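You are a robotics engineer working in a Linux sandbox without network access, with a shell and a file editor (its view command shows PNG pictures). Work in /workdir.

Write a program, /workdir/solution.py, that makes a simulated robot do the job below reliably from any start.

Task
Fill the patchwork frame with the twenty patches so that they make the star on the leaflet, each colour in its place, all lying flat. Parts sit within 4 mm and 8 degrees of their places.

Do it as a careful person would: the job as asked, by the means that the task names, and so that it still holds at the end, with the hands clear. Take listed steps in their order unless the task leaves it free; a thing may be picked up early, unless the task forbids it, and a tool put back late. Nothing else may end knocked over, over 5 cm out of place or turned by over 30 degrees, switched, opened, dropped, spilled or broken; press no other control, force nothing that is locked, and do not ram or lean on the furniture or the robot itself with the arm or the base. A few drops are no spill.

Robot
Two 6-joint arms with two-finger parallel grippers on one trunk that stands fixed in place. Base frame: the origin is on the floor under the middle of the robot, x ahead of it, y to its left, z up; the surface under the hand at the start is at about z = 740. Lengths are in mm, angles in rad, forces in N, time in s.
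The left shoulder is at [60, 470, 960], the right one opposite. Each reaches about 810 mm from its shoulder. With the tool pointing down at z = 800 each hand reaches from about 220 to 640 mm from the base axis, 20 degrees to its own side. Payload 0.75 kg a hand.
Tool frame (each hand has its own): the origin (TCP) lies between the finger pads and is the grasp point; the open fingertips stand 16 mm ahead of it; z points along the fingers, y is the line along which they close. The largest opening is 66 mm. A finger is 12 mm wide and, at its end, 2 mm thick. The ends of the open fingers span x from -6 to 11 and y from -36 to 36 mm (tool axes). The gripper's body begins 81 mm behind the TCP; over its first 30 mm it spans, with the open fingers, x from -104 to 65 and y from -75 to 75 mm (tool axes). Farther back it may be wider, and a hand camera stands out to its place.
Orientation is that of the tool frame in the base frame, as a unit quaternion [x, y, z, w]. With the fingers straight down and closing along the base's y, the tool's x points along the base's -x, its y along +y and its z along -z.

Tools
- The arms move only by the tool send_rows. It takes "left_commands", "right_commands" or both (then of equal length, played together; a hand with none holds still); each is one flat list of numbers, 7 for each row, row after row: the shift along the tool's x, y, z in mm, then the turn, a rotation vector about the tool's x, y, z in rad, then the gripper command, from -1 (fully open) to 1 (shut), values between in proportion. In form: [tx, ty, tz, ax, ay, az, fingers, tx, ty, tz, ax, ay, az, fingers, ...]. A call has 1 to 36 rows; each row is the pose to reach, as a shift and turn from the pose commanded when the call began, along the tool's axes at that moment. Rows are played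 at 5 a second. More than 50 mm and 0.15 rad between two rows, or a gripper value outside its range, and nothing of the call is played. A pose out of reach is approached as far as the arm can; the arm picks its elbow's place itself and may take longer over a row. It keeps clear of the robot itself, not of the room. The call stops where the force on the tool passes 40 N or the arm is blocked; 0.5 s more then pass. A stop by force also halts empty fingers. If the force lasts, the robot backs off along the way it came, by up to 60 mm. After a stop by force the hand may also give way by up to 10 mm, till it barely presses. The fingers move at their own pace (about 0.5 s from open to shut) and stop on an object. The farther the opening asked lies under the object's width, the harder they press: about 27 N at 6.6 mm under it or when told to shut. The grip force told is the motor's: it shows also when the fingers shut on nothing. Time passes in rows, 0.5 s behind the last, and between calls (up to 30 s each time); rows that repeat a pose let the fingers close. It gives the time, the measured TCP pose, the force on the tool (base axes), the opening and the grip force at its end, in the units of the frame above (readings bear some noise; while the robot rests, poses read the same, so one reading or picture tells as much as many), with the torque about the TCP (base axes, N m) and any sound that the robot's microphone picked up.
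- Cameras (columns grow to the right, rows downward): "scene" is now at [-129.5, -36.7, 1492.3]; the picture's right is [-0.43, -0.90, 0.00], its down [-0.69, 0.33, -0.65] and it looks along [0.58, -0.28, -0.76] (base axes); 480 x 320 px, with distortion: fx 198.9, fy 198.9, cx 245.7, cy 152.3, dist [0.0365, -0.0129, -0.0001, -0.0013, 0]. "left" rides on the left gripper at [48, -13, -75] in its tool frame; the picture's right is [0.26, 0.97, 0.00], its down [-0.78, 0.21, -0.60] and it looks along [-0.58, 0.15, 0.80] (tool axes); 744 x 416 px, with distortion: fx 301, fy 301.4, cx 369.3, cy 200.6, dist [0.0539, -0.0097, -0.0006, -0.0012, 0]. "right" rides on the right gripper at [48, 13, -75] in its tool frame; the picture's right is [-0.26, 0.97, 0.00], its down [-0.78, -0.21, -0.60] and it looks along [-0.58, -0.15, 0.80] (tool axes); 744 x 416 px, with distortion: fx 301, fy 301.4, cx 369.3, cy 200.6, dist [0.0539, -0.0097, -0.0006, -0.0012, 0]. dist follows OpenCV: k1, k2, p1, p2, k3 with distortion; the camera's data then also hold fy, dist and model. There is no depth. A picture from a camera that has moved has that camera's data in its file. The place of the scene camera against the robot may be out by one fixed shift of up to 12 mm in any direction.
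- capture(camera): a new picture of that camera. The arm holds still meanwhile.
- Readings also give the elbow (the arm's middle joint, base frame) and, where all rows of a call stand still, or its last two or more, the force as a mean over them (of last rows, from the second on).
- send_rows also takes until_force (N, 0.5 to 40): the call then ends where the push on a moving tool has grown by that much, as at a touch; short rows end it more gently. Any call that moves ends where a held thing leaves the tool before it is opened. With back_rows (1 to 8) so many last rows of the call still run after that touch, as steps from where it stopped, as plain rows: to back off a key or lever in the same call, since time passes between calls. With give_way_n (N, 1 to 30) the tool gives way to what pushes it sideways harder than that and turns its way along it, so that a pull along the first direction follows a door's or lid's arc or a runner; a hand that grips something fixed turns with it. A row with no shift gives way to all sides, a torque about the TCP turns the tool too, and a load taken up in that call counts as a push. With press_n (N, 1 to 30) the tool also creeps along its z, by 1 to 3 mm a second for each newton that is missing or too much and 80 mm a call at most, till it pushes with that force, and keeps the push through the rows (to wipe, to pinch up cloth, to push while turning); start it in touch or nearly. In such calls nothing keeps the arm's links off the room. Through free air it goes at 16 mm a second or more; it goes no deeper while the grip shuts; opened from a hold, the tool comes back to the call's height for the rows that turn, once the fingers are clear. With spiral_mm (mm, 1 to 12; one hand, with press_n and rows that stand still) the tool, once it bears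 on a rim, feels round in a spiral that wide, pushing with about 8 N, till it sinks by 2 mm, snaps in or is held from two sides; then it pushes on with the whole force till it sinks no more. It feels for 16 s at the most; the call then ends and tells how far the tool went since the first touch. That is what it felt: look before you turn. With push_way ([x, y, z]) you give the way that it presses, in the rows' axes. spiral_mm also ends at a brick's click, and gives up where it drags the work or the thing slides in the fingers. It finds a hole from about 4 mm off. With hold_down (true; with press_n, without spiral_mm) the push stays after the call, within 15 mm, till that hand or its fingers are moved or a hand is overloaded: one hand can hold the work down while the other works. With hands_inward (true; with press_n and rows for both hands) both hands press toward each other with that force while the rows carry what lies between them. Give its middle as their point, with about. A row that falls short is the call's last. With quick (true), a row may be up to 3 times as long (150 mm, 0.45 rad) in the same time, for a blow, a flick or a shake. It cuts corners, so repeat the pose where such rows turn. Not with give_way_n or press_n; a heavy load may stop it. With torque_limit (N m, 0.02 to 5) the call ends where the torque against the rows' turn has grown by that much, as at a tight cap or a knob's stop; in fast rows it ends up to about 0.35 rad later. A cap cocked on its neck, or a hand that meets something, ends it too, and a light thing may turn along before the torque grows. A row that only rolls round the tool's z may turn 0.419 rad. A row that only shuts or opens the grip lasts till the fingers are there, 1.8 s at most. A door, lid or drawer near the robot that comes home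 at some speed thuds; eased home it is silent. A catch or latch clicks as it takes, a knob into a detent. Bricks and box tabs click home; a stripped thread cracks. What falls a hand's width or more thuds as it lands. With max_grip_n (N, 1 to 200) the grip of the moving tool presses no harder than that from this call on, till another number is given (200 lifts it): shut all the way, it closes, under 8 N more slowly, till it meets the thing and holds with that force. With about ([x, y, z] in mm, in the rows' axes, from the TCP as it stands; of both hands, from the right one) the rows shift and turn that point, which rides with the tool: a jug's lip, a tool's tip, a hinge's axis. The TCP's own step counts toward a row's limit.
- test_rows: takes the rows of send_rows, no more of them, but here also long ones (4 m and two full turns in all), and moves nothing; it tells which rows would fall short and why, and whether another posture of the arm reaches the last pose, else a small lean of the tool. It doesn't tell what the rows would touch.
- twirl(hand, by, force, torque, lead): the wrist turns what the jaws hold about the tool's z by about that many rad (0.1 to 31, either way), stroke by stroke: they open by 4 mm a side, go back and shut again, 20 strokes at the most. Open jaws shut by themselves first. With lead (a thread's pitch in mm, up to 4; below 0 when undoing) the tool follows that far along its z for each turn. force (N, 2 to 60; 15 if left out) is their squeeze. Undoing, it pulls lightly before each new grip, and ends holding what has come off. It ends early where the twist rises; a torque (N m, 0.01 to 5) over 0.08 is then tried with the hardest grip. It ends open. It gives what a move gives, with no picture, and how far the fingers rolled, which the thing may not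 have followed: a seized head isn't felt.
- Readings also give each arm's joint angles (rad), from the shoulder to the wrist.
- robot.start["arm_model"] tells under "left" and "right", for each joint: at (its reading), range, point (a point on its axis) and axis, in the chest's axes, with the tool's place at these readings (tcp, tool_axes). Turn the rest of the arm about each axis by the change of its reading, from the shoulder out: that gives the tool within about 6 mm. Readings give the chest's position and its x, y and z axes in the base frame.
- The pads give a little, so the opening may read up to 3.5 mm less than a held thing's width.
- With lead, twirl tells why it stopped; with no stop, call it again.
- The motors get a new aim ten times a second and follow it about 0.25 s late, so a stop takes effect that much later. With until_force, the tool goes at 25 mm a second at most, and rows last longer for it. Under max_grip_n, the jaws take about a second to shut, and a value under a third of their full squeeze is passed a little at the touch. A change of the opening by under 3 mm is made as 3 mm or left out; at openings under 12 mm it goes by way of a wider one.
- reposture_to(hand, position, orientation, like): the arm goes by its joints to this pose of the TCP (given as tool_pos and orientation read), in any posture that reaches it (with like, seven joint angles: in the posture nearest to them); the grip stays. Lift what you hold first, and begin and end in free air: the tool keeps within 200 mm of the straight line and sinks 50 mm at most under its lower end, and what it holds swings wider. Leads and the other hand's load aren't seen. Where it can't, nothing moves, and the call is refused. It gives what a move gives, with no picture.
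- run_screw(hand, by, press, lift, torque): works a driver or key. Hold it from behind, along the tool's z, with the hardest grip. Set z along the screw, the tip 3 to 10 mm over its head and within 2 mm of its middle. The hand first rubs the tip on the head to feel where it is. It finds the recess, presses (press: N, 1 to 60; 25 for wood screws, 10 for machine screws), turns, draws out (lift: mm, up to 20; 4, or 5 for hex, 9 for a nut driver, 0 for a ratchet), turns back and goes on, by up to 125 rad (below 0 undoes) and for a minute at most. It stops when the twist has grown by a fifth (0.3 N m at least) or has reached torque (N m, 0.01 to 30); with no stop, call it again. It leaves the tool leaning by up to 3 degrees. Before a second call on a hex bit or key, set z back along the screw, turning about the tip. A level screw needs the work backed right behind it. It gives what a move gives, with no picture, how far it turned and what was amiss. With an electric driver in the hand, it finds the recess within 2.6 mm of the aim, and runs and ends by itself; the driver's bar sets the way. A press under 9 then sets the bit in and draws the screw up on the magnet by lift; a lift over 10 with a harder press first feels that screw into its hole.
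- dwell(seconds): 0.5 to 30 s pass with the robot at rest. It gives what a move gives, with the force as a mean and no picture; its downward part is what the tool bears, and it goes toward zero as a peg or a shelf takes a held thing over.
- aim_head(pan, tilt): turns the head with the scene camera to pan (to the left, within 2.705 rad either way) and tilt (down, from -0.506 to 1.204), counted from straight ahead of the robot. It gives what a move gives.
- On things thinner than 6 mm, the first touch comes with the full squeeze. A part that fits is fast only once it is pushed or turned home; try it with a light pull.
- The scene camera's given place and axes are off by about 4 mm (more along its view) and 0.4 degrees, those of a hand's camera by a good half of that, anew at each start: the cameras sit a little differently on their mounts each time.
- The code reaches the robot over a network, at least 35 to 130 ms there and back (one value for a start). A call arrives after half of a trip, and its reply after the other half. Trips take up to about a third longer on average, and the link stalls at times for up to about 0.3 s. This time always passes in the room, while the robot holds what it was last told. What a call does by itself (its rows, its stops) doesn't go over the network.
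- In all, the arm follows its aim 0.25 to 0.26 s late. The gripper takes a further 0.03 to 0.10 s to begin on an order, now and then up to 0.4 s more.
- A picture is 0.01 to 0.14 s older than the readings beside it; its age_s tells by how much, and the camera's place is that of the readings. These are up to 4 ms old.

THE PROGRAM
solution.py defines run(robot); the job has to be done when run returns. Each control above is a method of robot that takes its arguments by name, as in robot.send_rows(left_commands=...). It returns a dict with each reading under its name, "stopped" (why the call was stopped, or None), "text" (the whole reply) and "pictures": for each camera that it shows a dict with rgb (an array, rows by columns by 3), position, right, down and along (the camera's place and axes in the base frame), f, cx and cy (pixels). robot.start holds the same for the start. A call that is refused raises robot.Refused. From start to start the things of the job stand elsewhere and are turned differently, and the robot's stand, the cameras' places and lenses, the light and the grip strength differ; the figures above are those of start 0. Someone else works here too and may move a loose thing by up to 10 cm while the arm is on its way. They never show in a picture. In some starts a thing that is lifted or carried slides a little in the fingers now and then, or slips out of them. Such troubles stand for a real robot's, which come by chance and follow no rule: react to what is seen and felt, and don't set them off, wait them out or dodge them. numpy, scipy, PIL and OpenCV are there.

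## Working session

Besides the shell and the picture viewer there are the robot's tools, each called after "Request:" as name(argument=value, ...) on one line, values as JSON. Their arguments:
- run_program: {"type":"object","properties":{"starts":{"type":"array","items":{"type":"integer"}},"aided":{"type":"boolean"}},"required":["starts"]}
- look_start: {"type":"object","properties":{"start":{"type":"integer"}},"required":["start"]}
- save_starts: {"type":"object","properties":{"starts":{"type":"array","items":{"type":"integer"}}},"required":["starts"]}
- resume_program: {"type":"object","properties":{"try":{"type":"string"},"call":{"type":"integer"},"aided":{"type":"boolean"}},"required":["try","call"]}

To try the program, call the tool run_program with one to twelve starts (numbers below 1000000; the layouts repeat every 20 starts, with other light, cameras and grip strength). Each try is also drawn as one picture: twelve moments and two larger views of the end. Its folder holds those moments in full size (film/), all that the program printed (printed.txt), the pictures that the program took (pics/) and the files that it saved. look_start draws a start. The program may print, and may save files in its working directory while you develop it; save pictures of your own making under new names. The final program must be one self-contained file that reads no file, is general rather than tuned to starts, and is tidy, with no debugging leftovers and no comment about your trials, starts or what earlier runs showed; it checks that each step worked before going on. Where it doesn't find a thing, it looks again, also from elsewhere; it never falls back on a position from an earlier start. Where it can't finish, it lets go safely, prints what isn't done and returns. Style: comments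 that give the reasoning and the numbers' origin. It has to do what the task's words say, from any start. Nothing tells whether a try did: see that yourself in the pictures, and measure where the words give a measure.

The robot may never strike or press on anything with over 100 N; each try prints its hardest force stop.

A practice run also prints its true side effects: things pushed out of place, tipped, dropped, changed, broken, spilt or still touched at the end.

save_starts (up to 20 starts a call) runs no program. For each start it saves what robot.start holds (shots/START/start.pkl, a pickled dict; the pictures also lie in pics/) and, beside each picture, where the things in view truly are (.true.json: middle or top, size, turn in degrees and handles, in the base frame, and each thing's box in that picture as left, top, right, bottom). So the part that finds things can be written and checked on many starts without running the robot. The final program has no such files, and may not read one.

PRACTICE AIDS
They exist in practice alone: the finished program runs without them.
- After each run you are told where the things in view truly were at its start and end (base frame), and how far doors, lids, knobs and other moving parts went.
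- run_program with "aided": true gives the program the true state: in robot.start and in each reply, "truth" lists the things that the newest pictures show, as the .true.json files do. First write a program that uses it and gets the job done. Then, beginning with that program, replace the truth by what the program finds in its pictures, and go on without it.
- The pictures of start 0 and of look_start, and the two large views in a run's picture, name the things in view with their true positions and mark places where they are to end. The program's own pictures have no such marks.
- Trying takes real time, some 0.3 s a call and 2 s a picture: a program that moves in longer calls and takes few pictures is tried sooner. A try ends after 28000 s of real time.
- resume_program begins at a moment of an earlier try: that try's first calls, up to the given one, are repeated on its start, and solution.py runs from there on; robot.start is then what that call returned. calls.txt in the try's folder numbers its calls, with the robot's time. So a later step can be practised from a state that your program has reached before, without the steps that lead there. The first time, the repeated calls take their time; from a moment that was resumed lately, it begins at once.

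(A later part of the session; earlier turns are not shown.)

View /workdir/v/scene_all.png

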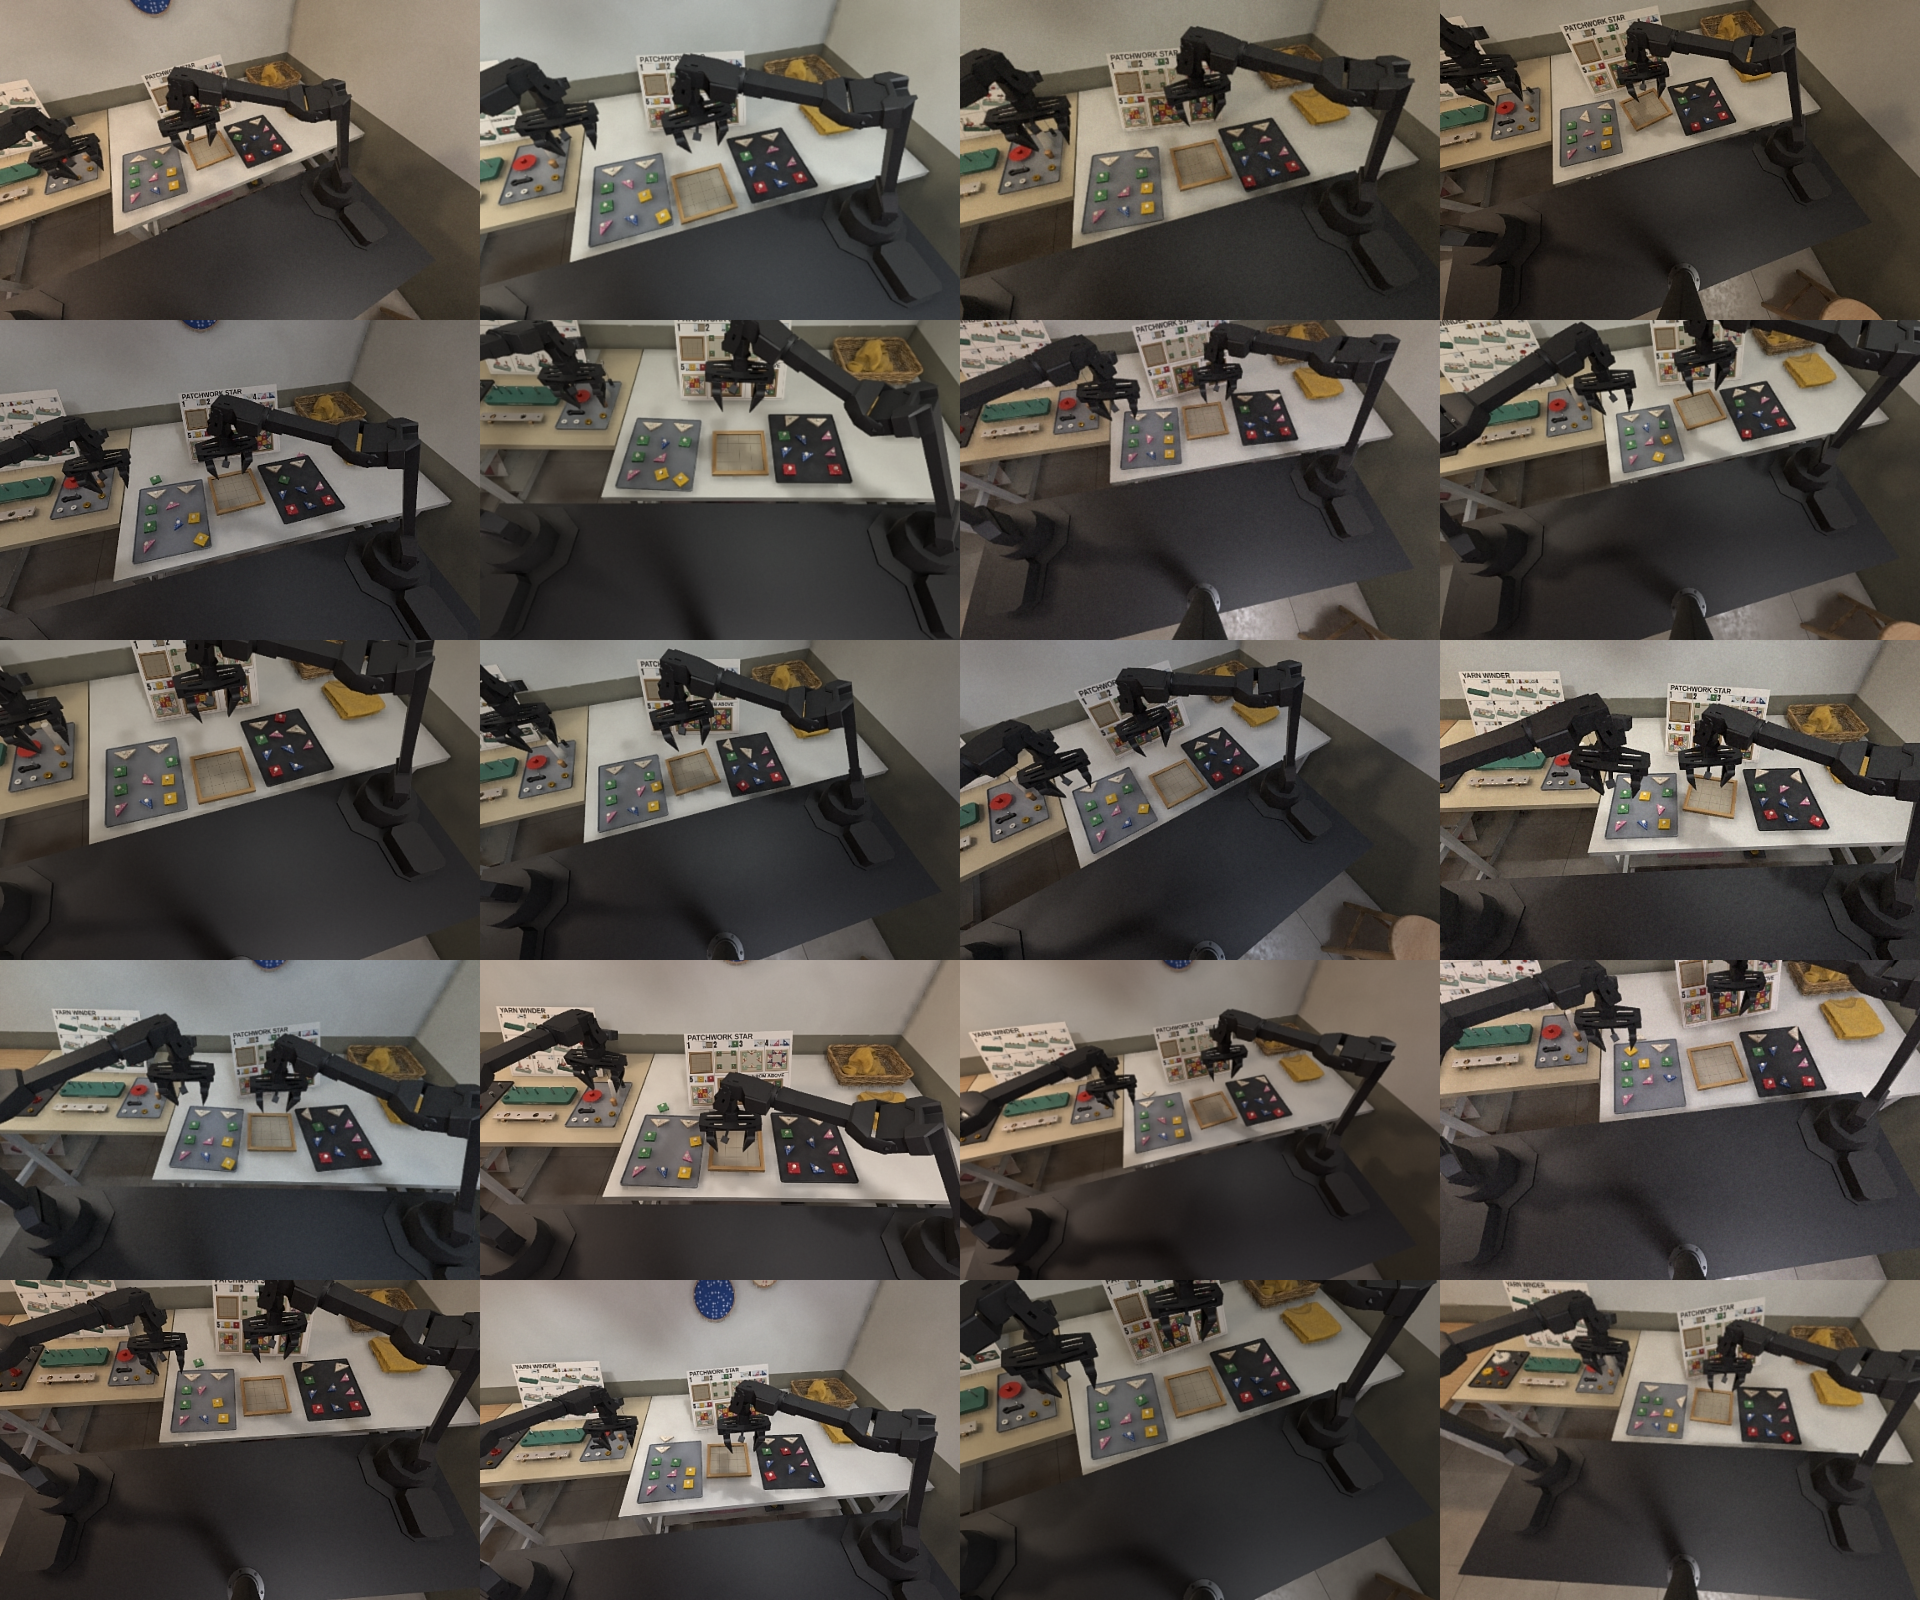

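View /workdir/v/right_all0.png

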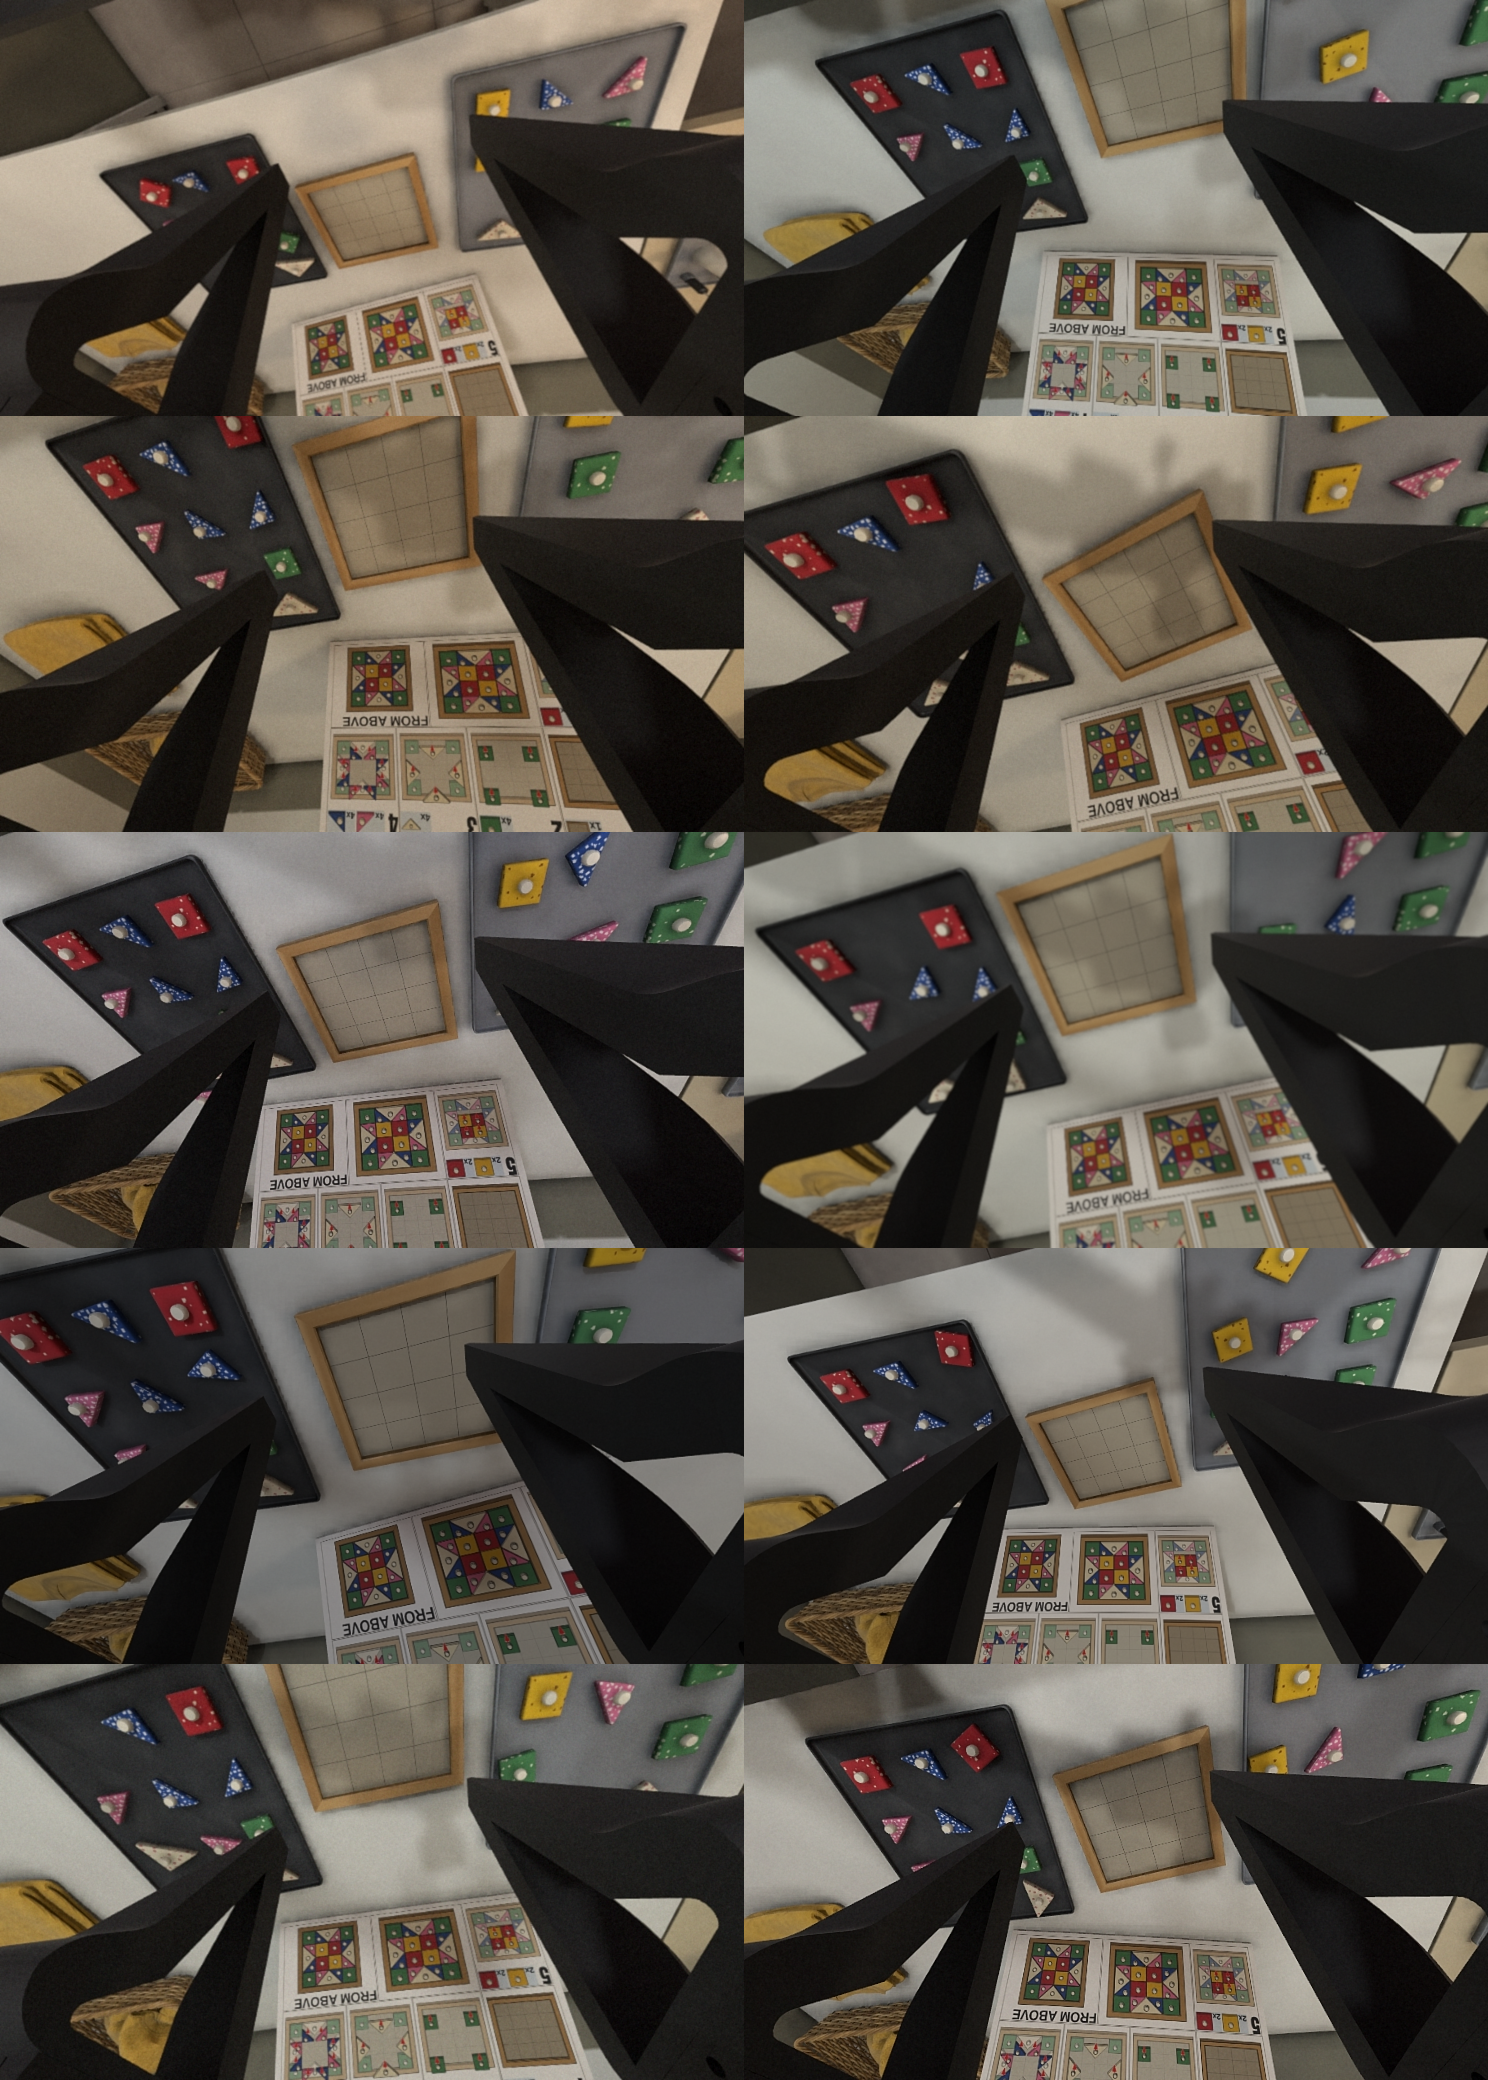

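View /workdir/v/right_all10.png

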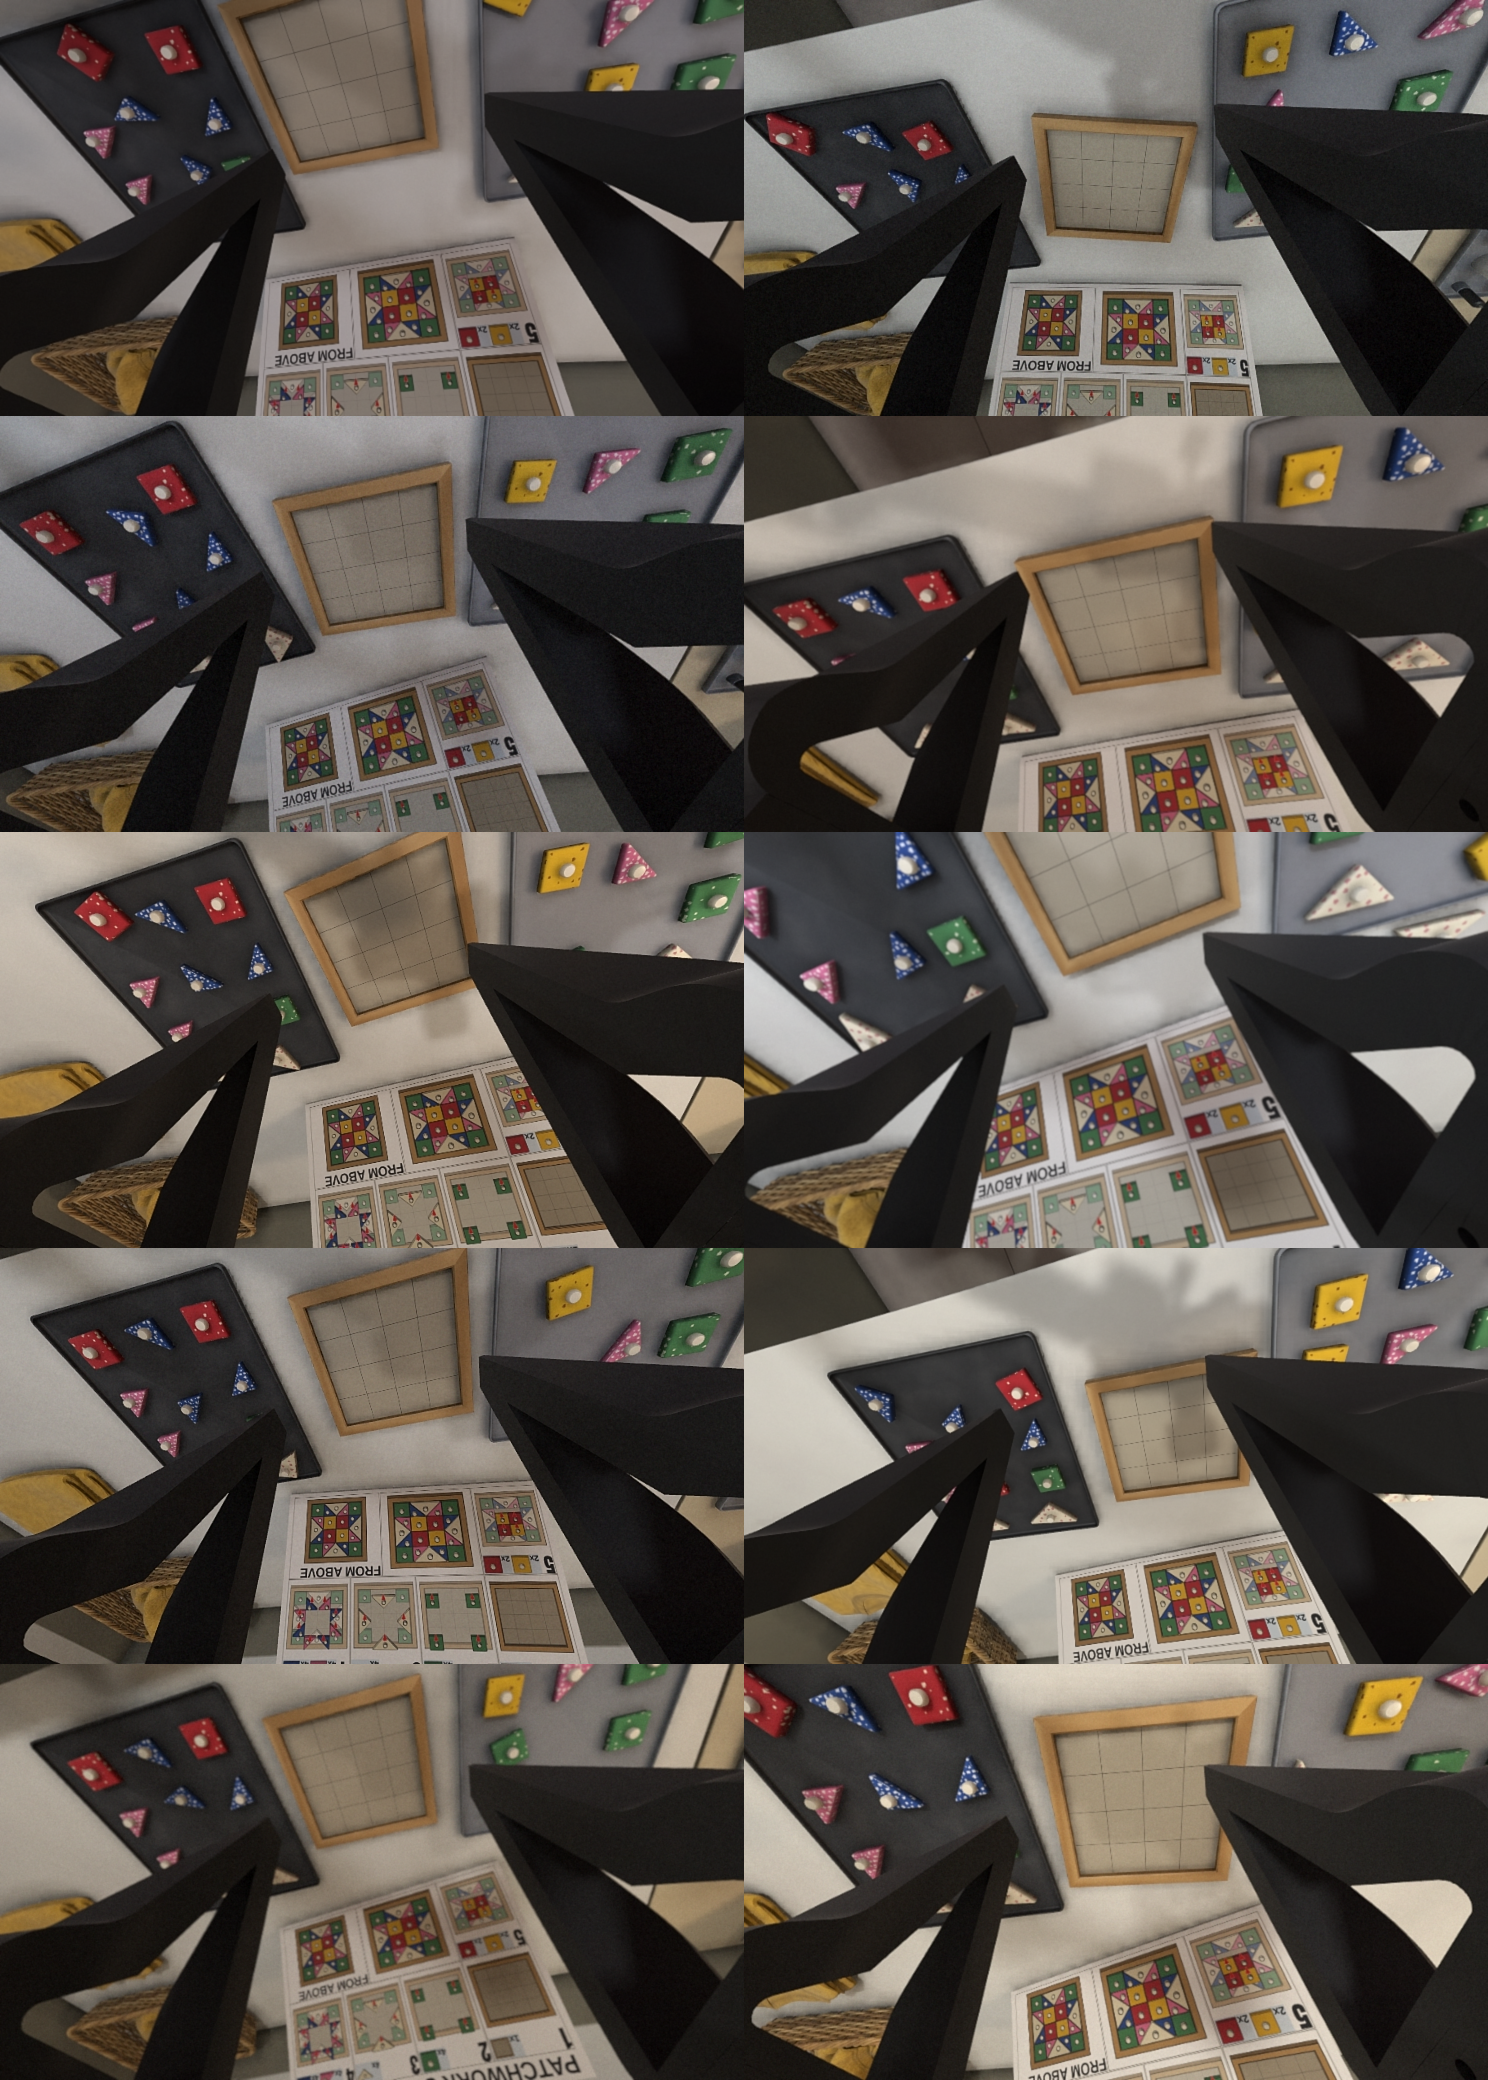

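```bash
cd /workdir; cat > base.py <<'E'
import numpy as np, cv2, pickle, time, os
from scipy.spatial.transform import Rotation as Rot
DOWN=np.diag([-1.,1.,-1.])
def Rz(a): return Rot.from_rotvec([0,0,a]).as_matrix()
def Ry(a): return Rot.from_rotvec([0,a,0]).as_matrix()
def Rx(a): return Rot.from_rotvec([a,0,0]).as_matrix()
class Rig:
    def __init__(s,robot):
        s.r=robot; s.last=robot.start; s.log=[]; s.g={'left':-1,'right':-1}
        s.cmd={h:s.pose(h) for h in ('left','right')}
        s.rec('start',robot.start)
    def rec(s,tag,res):
        s.log.append((tag,res,{h:(s.cmd[h][0].copy(),s.cmd[h][1].copy()) for h in s.cmd}))
    def pose(s,h):
        return np.array(s.last[h+'_tool_pos'],float),Rot.from_quat(s.last[h+'_orientation']).as_matrix()
    def go(s,h,p,R,g=None,step=30,hold=0,tag='',**kw):
        p0,R0=s.cmd[h]; g0=s.g[h]; g=g0 if g is None else g
        d=R0.T@(np.array(p,float)-p0); w=Rot.from_matrix(R0.T@R).as_rotvec()
        n=int(max(1,np.ceil(np.linalg.norm(d)/step),np.ceil(np.linalg.norm(w)/0.14)))
        rows=[[*(d*k/n),*(w*k/n),g] for k in range(1,n+1)]
        rows+= [rows[-1]]*hold
        t=time.time()
        res=s.r.send_rows(**{h+'_commands':[float(x) for r in rows for x in r]},**kw)
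        s.last=res; s.cmd[h]=(np.array(p,float),R); s.g[h]=g
        q,Q=s.pose(h)
        print(tag,h,'t',res['time'],'cmd',np.round(p,1),'err',np.round(q-p,1),np.round(np.degrees(Rot.from_matrix(Q@R.T).as_rotvec()),1),'F',res[h+'_force'],'w',res[h+'_width'],res[h+'_grasp_force'],res['stopped'],list(res.get('pictures',{})),'%.1fs'%(time.time()-t))
        s.rec(tag,res)
        return res
    def cap(s,c,tag=''):
        res=s.r.capture(camera=c); s.rec(tag,res); 
        if 'time' in res and 'left_tool_pos' in res: s.last=res
        return res
    def save(s,name='log.pkl'):
        pickle.dump(s.log,open(name,'wb'))
E
cat > e1.py <<'E'
def run(robot):
    g=Rig(robot)
    print(os.getcwd(), os.listdir('.'))
    T=robot.start['truth']
    print(T if not isinstance(T,list) else len(T))
    fr=np.array([337.,-74,748])
    r=g.go('right',[fr[0]+20,fr[1],900],DOWN,tag='overframe')
    print(r['text'])
    r=g.cap('right','overframe'); print(r['text']); print(r.keys())
    # camera straight down
    g.go('right',[fr[0]-20,fr[1],860],Ry(0.5)@DOWN,tag='tilt')
    g.cap('right','tilt')
    g.go('right',[fr[0]-20,fr[1],860],Ry(0.5)@DOWN,g=1,hold=3,tag='tiltclosed')
    g.cap('right','tiltclosed')
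    g.go('right',[560,fr[1],900],Ry(-0.5)@DOWN,g=-1,tag='leaflet')
    g.cap('right','leaflet')
    g.go('right',[560,fr[1]-60,860],Ry(-0.5)@DOWN,g=-1,tag='leaflet2')
    g.cap('right','leaflet2')
    pa=np.array([442.,-269])
    g.go('right',[*pa,860],DOWN,g=0,tag='p860'); g.cap('right','p860')
    g.go('right',[*pa,820],DOWN,tag='p820'); g.cap('right','p820')
    g.go('right',[*pa,800],DOWN,tag='p800'); g.cap('right','p800')
    g.go('right',[*pa,900],DOWN,tag='up')
    r=robot.aim_head(pan=-0.2,tilt=1.0); print(r['text'])
    g.save()
E
cat base.py e1.py > solution.py
```

```text
(no output)
```

Request:
run_program(starts=[1], aided=true)

```text
start 1: the program ran to its end; ended at 16 s after 18 calls; force stops 0; side effects: none; picture: runs/003_start1/film.png
truly, at the start (base frame, mm): patchwork frame middle [337.0, -74.0, 748.0], turned 92.0 degrees; square patch middle [442.0, -269.0, 755.0], turned -178.0 degrees; large triangle patch middle [508.0, -403.0, 755.0], turned -91.0 degrees; small triangle patch middle [296.0, -347.0, 755.0], turned -83.0 degrees; small triangle patch middle [292.0, 239.0, 755.0], turned -174.0 degrees; square patch middle [294.0, -269.0, 755.0], turned 178.0 degrees; square patch middle [442.0, 241.0, 755.0], turned 90.0 degrees; large triangle patch middle [508.0, -287.0, 755.0], turned -96.0 degrees; small triangle patch middle [292.0, 167.0, 755.0], turned 91.0 degrees; small triangle patch middle [370.0, -419.0, 755.0], turned -3.0 degrees; square patch middle [373.0, 118.0, 755.0], turned 10.0 degrees; square patch middle [368.0, 241.0, 755.0], turned -87.0 degrees; large triangle patch middle [508.0, 107.0, 755.0], turned -94.0 degrees; small triangle patch middle [366.0, -271.0, 755.0], turned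 -174.0 degrees; small triangle patch middle [438.0, -379.0, 755.0], turned 139.0 degrees; square patch middle [294.0, -421.0, 755.0], turned -87.0 degrees
truly, at the end (base frame, mm): patchwork frame middle [337.0, -74.0, 748.0], turned 92.0 degrees; square patch middle [442.0, -269.0, 755.0], turned -178.0 degrees; large triangle patch middle [508.0, -403.0, 755.0], turned -91.0 degrees; small triangle patch middle [296.0, -347.0, 755.0], turned -83.0 degrees; small triangle patch middle [292.0, 239.0, 755.0], turned -174.0 degrees; square patch middle [294.0, -269.0, 755.0], turned 178.0 degrees; square patch middle [442.0, 241.0, 755.0], turned 90.0 degrees; large triangle patch middle [508.0, -287.0, 755.0], turned -96.0 degrees; small triangle patch middle [292.0, 167.0, 755.0], turned 91.0 degrees; small triangle patch middle [370.0, -419.0, 755.0], turned -3.0 degrees; square patch middle [373.0, 118.0, 755.0], turned 10.0 degrees; square patch middle [368.0, 241.0, 755.0], turned -87.0 degrees; large triangle patch middle [508.0, 107.0, 755.0], turned -94.0 degrees; small triangle patch middle [366.0, -271.0, 755.0], turned -174.0 degrees; small triangle patch middle [438.0, -379.0, 755.0], turned 139.0 degrees; square patch middle [294.0, -421.0, 755.0], turned -87.0 degrees
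entation: [0.002, 1.0, 0.007, -0.008]
left_force: [-0.2, 0.5, -0.9]
left_torque: [-0.05, -0.08, 0.03]
left_width: 66.0
left_grasp_force: 0.0
left_joint angles: [0.714, 0.15, 0.0, 1.445, 0.0, 1.569, 0.709]
left_elbow: [139.0, 402.2, 1247.9]
right_tool_pos: [355.6, -70.4, 906.2]
right_orientation: [0.0, 1.0, 0.004, 0.002]
right_force: [0.0, 0.8, 1.9]
right_torque: [0.0, 0.04, -0.07]
right_width: 66.0
right_grasp_force: 0.0
right_joint angles: [0.932, 0.543, 0.0, 1.297, 0.003, 1.293, 0.93]
right_elbow: [183.0, -304.2, 1185.8]
right joints allow a turn about the tool's z of: [2.094, -3.84]
chest position: [-0.1, 0.0, 959.7]
chest axes: [[1.0, 0.0, 0.0], [0.0, 1.0, 0.0], [0.0, 0.0, 1.0]]
head pan, tilt: [-0.284, 0.857]
taken
dict_keys(['stopped', 'text', 'taken', 'truth', 'pictures'])
tilt right t 3.3 cmd [317. -74. 860.] err [-2.3  1.4  1.5] [-0.2 -0.4  0.1] F [-5.6, -4.9, 0.4] w 66.0 0.1 None [] 0.3s
tiltclosed right t 5.2 cmd [317. -74. 860.] err [-1.4  2.7  0.8] [0.3 0.1 0.2] F [0.8, 0.4, 1.3] w 0.0 25.4 None [] 0.3s
leaflet right t 7.7 cmd [560. -74. 900.] err [-5.7  2.5 -3.1] [-0.2  1.2  0.3] F [-6.3, -6.3, -0.2] w 65.5 0.1 None [] 0.5s
leaflet2 right t 9.1 cmd [ 560. -134.  860.] err [ -3.1   3.7 -12.1] [-0.5  1.6  0.1] F [6.0, 5.2, -1.9] w 65.5 0.0 None [] 0.3s
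p860 right t 10.9 cmd [ 442. -269.  860.] err [ 0.4  4.9 -5.2] [ 0.2  0.5 -0.1] F [5.0, 3.6, -1.4] w 32.5 0.0 None [] 0.3s
p820 right t 12.1 cmd [ 442. -269.  820.] err [-0.5  4.9  5.4] [ 0.8 -0.3  0. ] F [0.9, 0.9, 2.3] w 32.5 0.1 None [] 0.2s
p800 right t 12.9 cmd [ 442. -269.  800.] err [-0.7  5.1  4.4] [ 0.8 -0.3  0. ] F [0.0, 0.6, 1.3] w 32.5 0.1 None [] 0.2s
up right t 14.4 cmd [ 442. -269.  900.] err [ -6.2   1.1 -11.7] [-0.1  1.4  0. ] F [-0.6, 0.4, -2.7] w 32.5 0.1 None [] 0.3s
time: 15.6
left_tool_pos: [362.3, 208.7, 1040.9]
left_orientation: [0.002, 1.0, 0.007, -0.008]
left_force: [0.1, -1.5, -1.5]
left_torque: [-0.02, -0.04, 0.0]
left_width: 66.0
left_grasp_force: 0.1
left_joint angles: [0.712, 0.152, 0.0, 1.443, 0.0, 1.569, 0.709]
left_elbow: [139.0, 402.2, 1247.9]
right_tool_pos: [435.9, -268.0, 888.8]
right_orientation: [0.0, 1.0, -0.001, -0.012]
right_force: [-0.1, 1.5, -3.4]
right_torque: [-0.01, -0.06, -0.05]
right_width: 32.5
right_grasp_force: 0.1
right_joint angles: [0.489, 0.36, 0.0, 1.663, 0.012, 1.141, 0.483]
right_elbow: [203.0, -394.0, 1219.9]
chest position: [-0.1, 0.0, 959.7]
chest axes: [[1.0, 0.0, 0.0], [0.0, 1.0, 0.0], [0.0, 0.0, 1.0]]
head pan, tilt: [-0.201, 1.0]
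```

```bash
cd /workdir; ls -R runs/003_start1 | head -60; head -c 1500 runs/003_start1/printed.txt; cat runs/003_start1/calls.txt | cut -c1-200
```

```text
runs/003_start1:
calls.txt
film
film.png
log.pkl
pics
printed.txt
solution.py

runs/003_start1/film:
00_0s.png
01_0s.png
02_5s.png
03_5s.png
04_5s.png
05_5s.png
06_11s.png
07_11s.png
08_11s.png
09_11s.png
10_16s.png
11_16s.png

runs/003_start1/pics:
000_left.json
000_left.png
000_right.json
000_right.png
000_scene.json
000_scene.png
002_right.json
002_right.png
004_right.json
004_right.png
007_right.json
007_right.png
009_right.json
009_right.png
011_right.json
011_right.png
014_right.json
014_right.png
016_right.json
016_right.png
018_right.json
018_right.png
/workdir/runs/003_start1 ['.link', 'solution.py', 'printed.txt', 'pics']
16
overframe right t 1.8 cmd [357. -74. 900.] err [-1.4  3.6  6.2] [ 0.5 -0.2  0. ] F [0.0, 0.8, 1.9] w 66.0 0.0 None [] 0.4s
time: 1.8
left_tool_pos: [362.0, 208.7, 1040.6]
left_orientation: [0.002, 1.0, 0.007, -0.008]
left_force: [-0.2, 0.5, -0.9]
left_torque: [-0.05, -0.08, 0.03]
left_width: 66.0
left_grasp_force: 0.0
left_joint angles: [0.714, 0.15, 0.0, 1.445, 0.0, 1.569, 0.709]
left_elbow: [139.0, 402.2, 1247.9]
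right_tool_pos: [355.6, -70.4, 906.2]
right_orientation: [0.0, 1.0, 0.004, 0.002]
right_force: [0.0, 0.8, 1.9]
right_torque: [0.0, 0.04, -0.07]
right_width: 66.0
right_grasp_force: 0.0
right_joint angles: [0.932, 0.543, 0.0, 1.297, 0.003, 1.293, 0.93]
right_elbow: [183.0, -304.2, 1185.8]
right joints allow a turn about the tool's z of: [2.094, -3.84]
chest position: [-0.1, 0.0, 959.7]
chest axes: [[1.0, 0.0, 0.0], [0.0, 1.0, 0.0], [0.0, 0.0, 1.0]]
head pan, tilt: [-0.284, 0.857]
taken
dict_keys(['stopped', 'text', 'taken', 'truth', 'pictures'])
tilt right t 3.3 cmd [317. -74. 860.] err [-2.3  1.4  1.5] [-0.2 -0.4  0.1] F [-5.6, -4.9, 0.4] w 66.0 0.1 None [] 0.3s
tiltclosed right t 5.2 cmd [317. -74. 860.] err [-1.4  2.7  0.8] [0.3 0.1 0.2] F [0.8, 0.4, 1.3] w 0.0 25.4 None [] 0.3s
leaflet right t 7.7 cmd [560. -74. 900.] err [-5.7  2.5 -3.1] [-0.2  1.2  0.3] F [-6.3, -6.3, -0.2] w 65.5 0.1 None [] 0.5s
leaflet2 right t 9.1 cmd [ 560. -134.  860.] err [ -3.1   3.7 -12.1] [-0.5  1.6  0.1] F [1 1.8 s send_rows
2 1.9 s capture
3 3.3 s send_rows
4 3.4 s capture
5 5.2 s send_rows
6 5.3 s capture
7 7.7 s send_rows
8 7.8 s capture
9 9.1 s send_rows
10 9.1 s capture
11 10.9 s send_rows
12 11.0 s capture
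13 12.1 s send_rows
14 12.1 s capture
15 12.9 s send_rows
16 13.0 s capture
17 14.4 s send_rows
18 15.6 s aim_head
```

View /workdir/runs/003_start1/film.png

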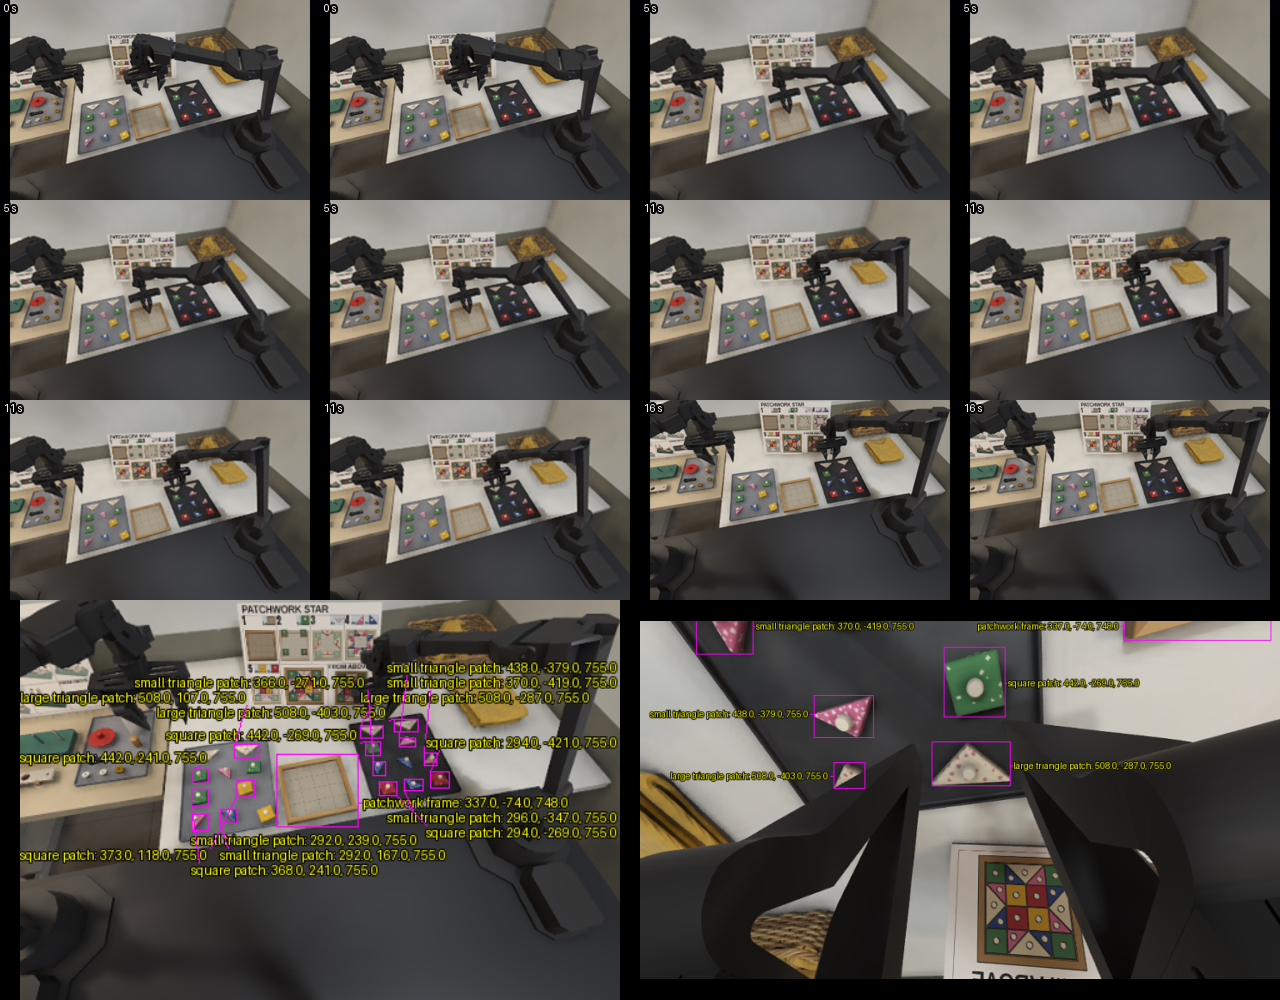

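```bash
cd /workdir; cat > tile.py <<'E'
import sys,cv2,numpy as np
def tile(ims,n):
    h=max(i.shape[0] for i in ims); w=max(i.shape[1] for i in ims)
    ims=[cv2.copyMakeBorder(i,0,h-i.shape[0],0,w-i.shape[1],cv2.BORDER_CONSTANT) for i in ims]
    while len(ims)%n: ims.append(np.zeros_like(ims[0]))
    return np.vstack([np.hstack(ims[i:i+n]) for i in range(0,len(ims),n)])
if __name__=='__main__':
    out,n=sys.argv[1],int(sys.argv[2])
    cv2.imwrite(out,tile([cv2.imread(f) for f in sys.argv[3:]],n))
E
P=runs/003_start1/pics; python3 tile.py v/a.png 2 $P/002_right.png $P/004_right.png $P/007_right.png $P/009_right.png $P/011_right.png $P/014_right.png $P/016_right.png $P/018_right.png
```

```text
(no output)
```

View /workdir/v/a.png

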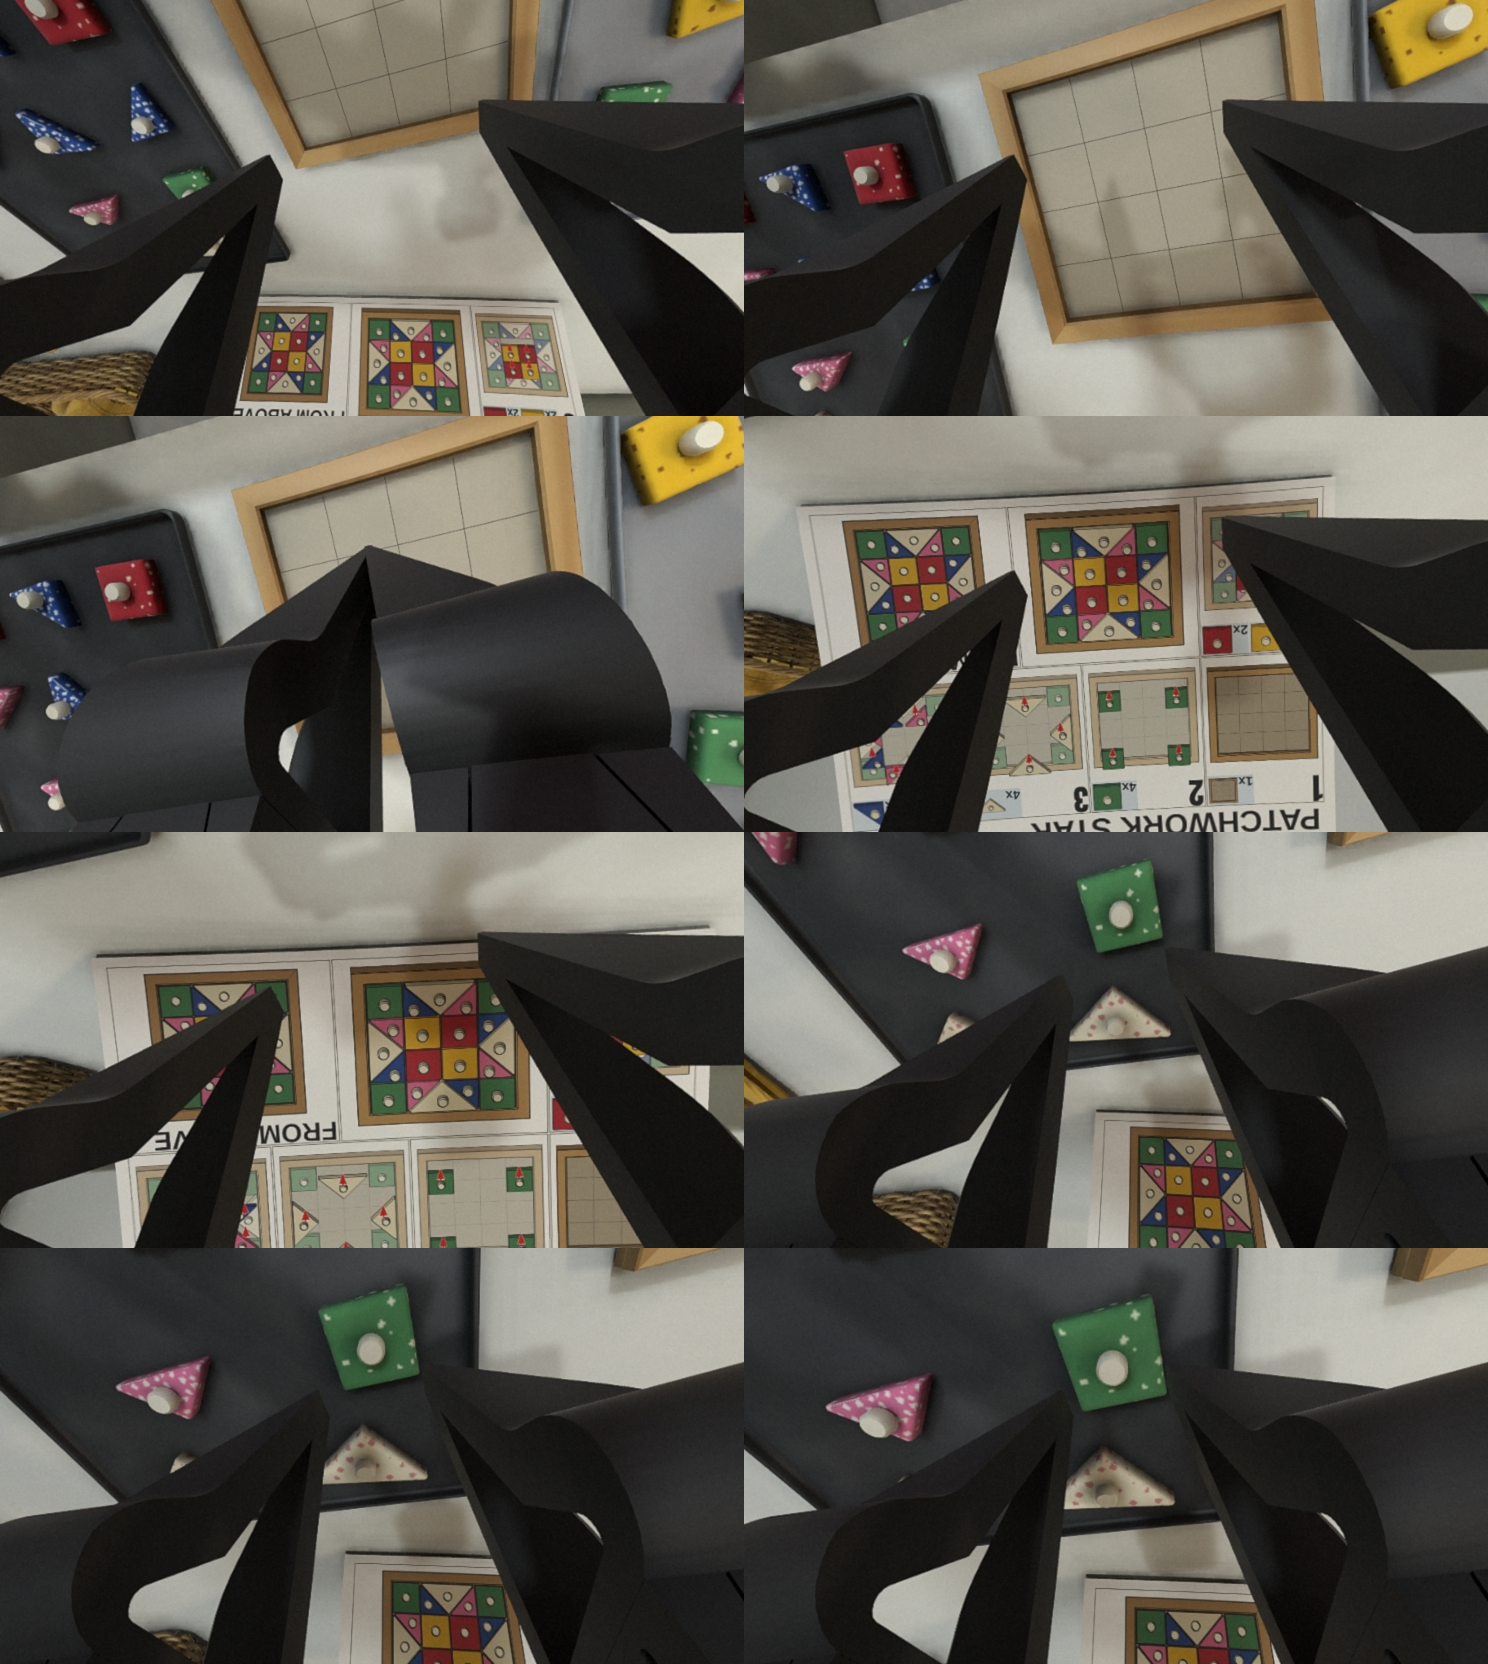

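```bash
cd /workdir; python3 - <<'E'
import cv2,numpy as np,pickle
from tile import tile
a=cv2.imread('runs/003_start1/pics/009_right.png')[::-1,::-1]
a=cv2.resize(a[10:340,140:680],None,fx=2.4,fy=2.4,interpolation=cv2.INTER_CUBIC)
cv2.imwrite('v/a.png',a)
# rough centres of the big panel in each start picture
C=[(393,335),(428,297),(478,268),(482,312),(392,305),(452,310),(478,298),(372,315),(424,288),(400,290),(398,308),(392,328),(388,320),(430,378),(445,292),(378,265),(428,282),(440,325),(405,285),(400,335)]
ims=[]
for i,(x,y) in enumerate(C):
    im=pickle.load(open(f'shots/{i}/start.pkl','rb'))['pictures']['right']['rgb'][...,::-1]
    c=cv2.getRectSubPix(np.ascontiguousarray(im),(130,110),(x,y))[::-1,::-1]
    c=np.clip(c*(220/np.percentile(c,97)),0,255).astype(np.uint8)
    c=cv2.resize(c,None,fx=2.3,fy=2.3,interpolation=cv2.INTER_CUBIC); cv2.putText(c,str(i),(3,20),0,0.7,(255,0,0),2)
    ims.append(c)
cv2.imwrite('v/b.png',tile(ims,5))
E
```

```text
(no output)
```

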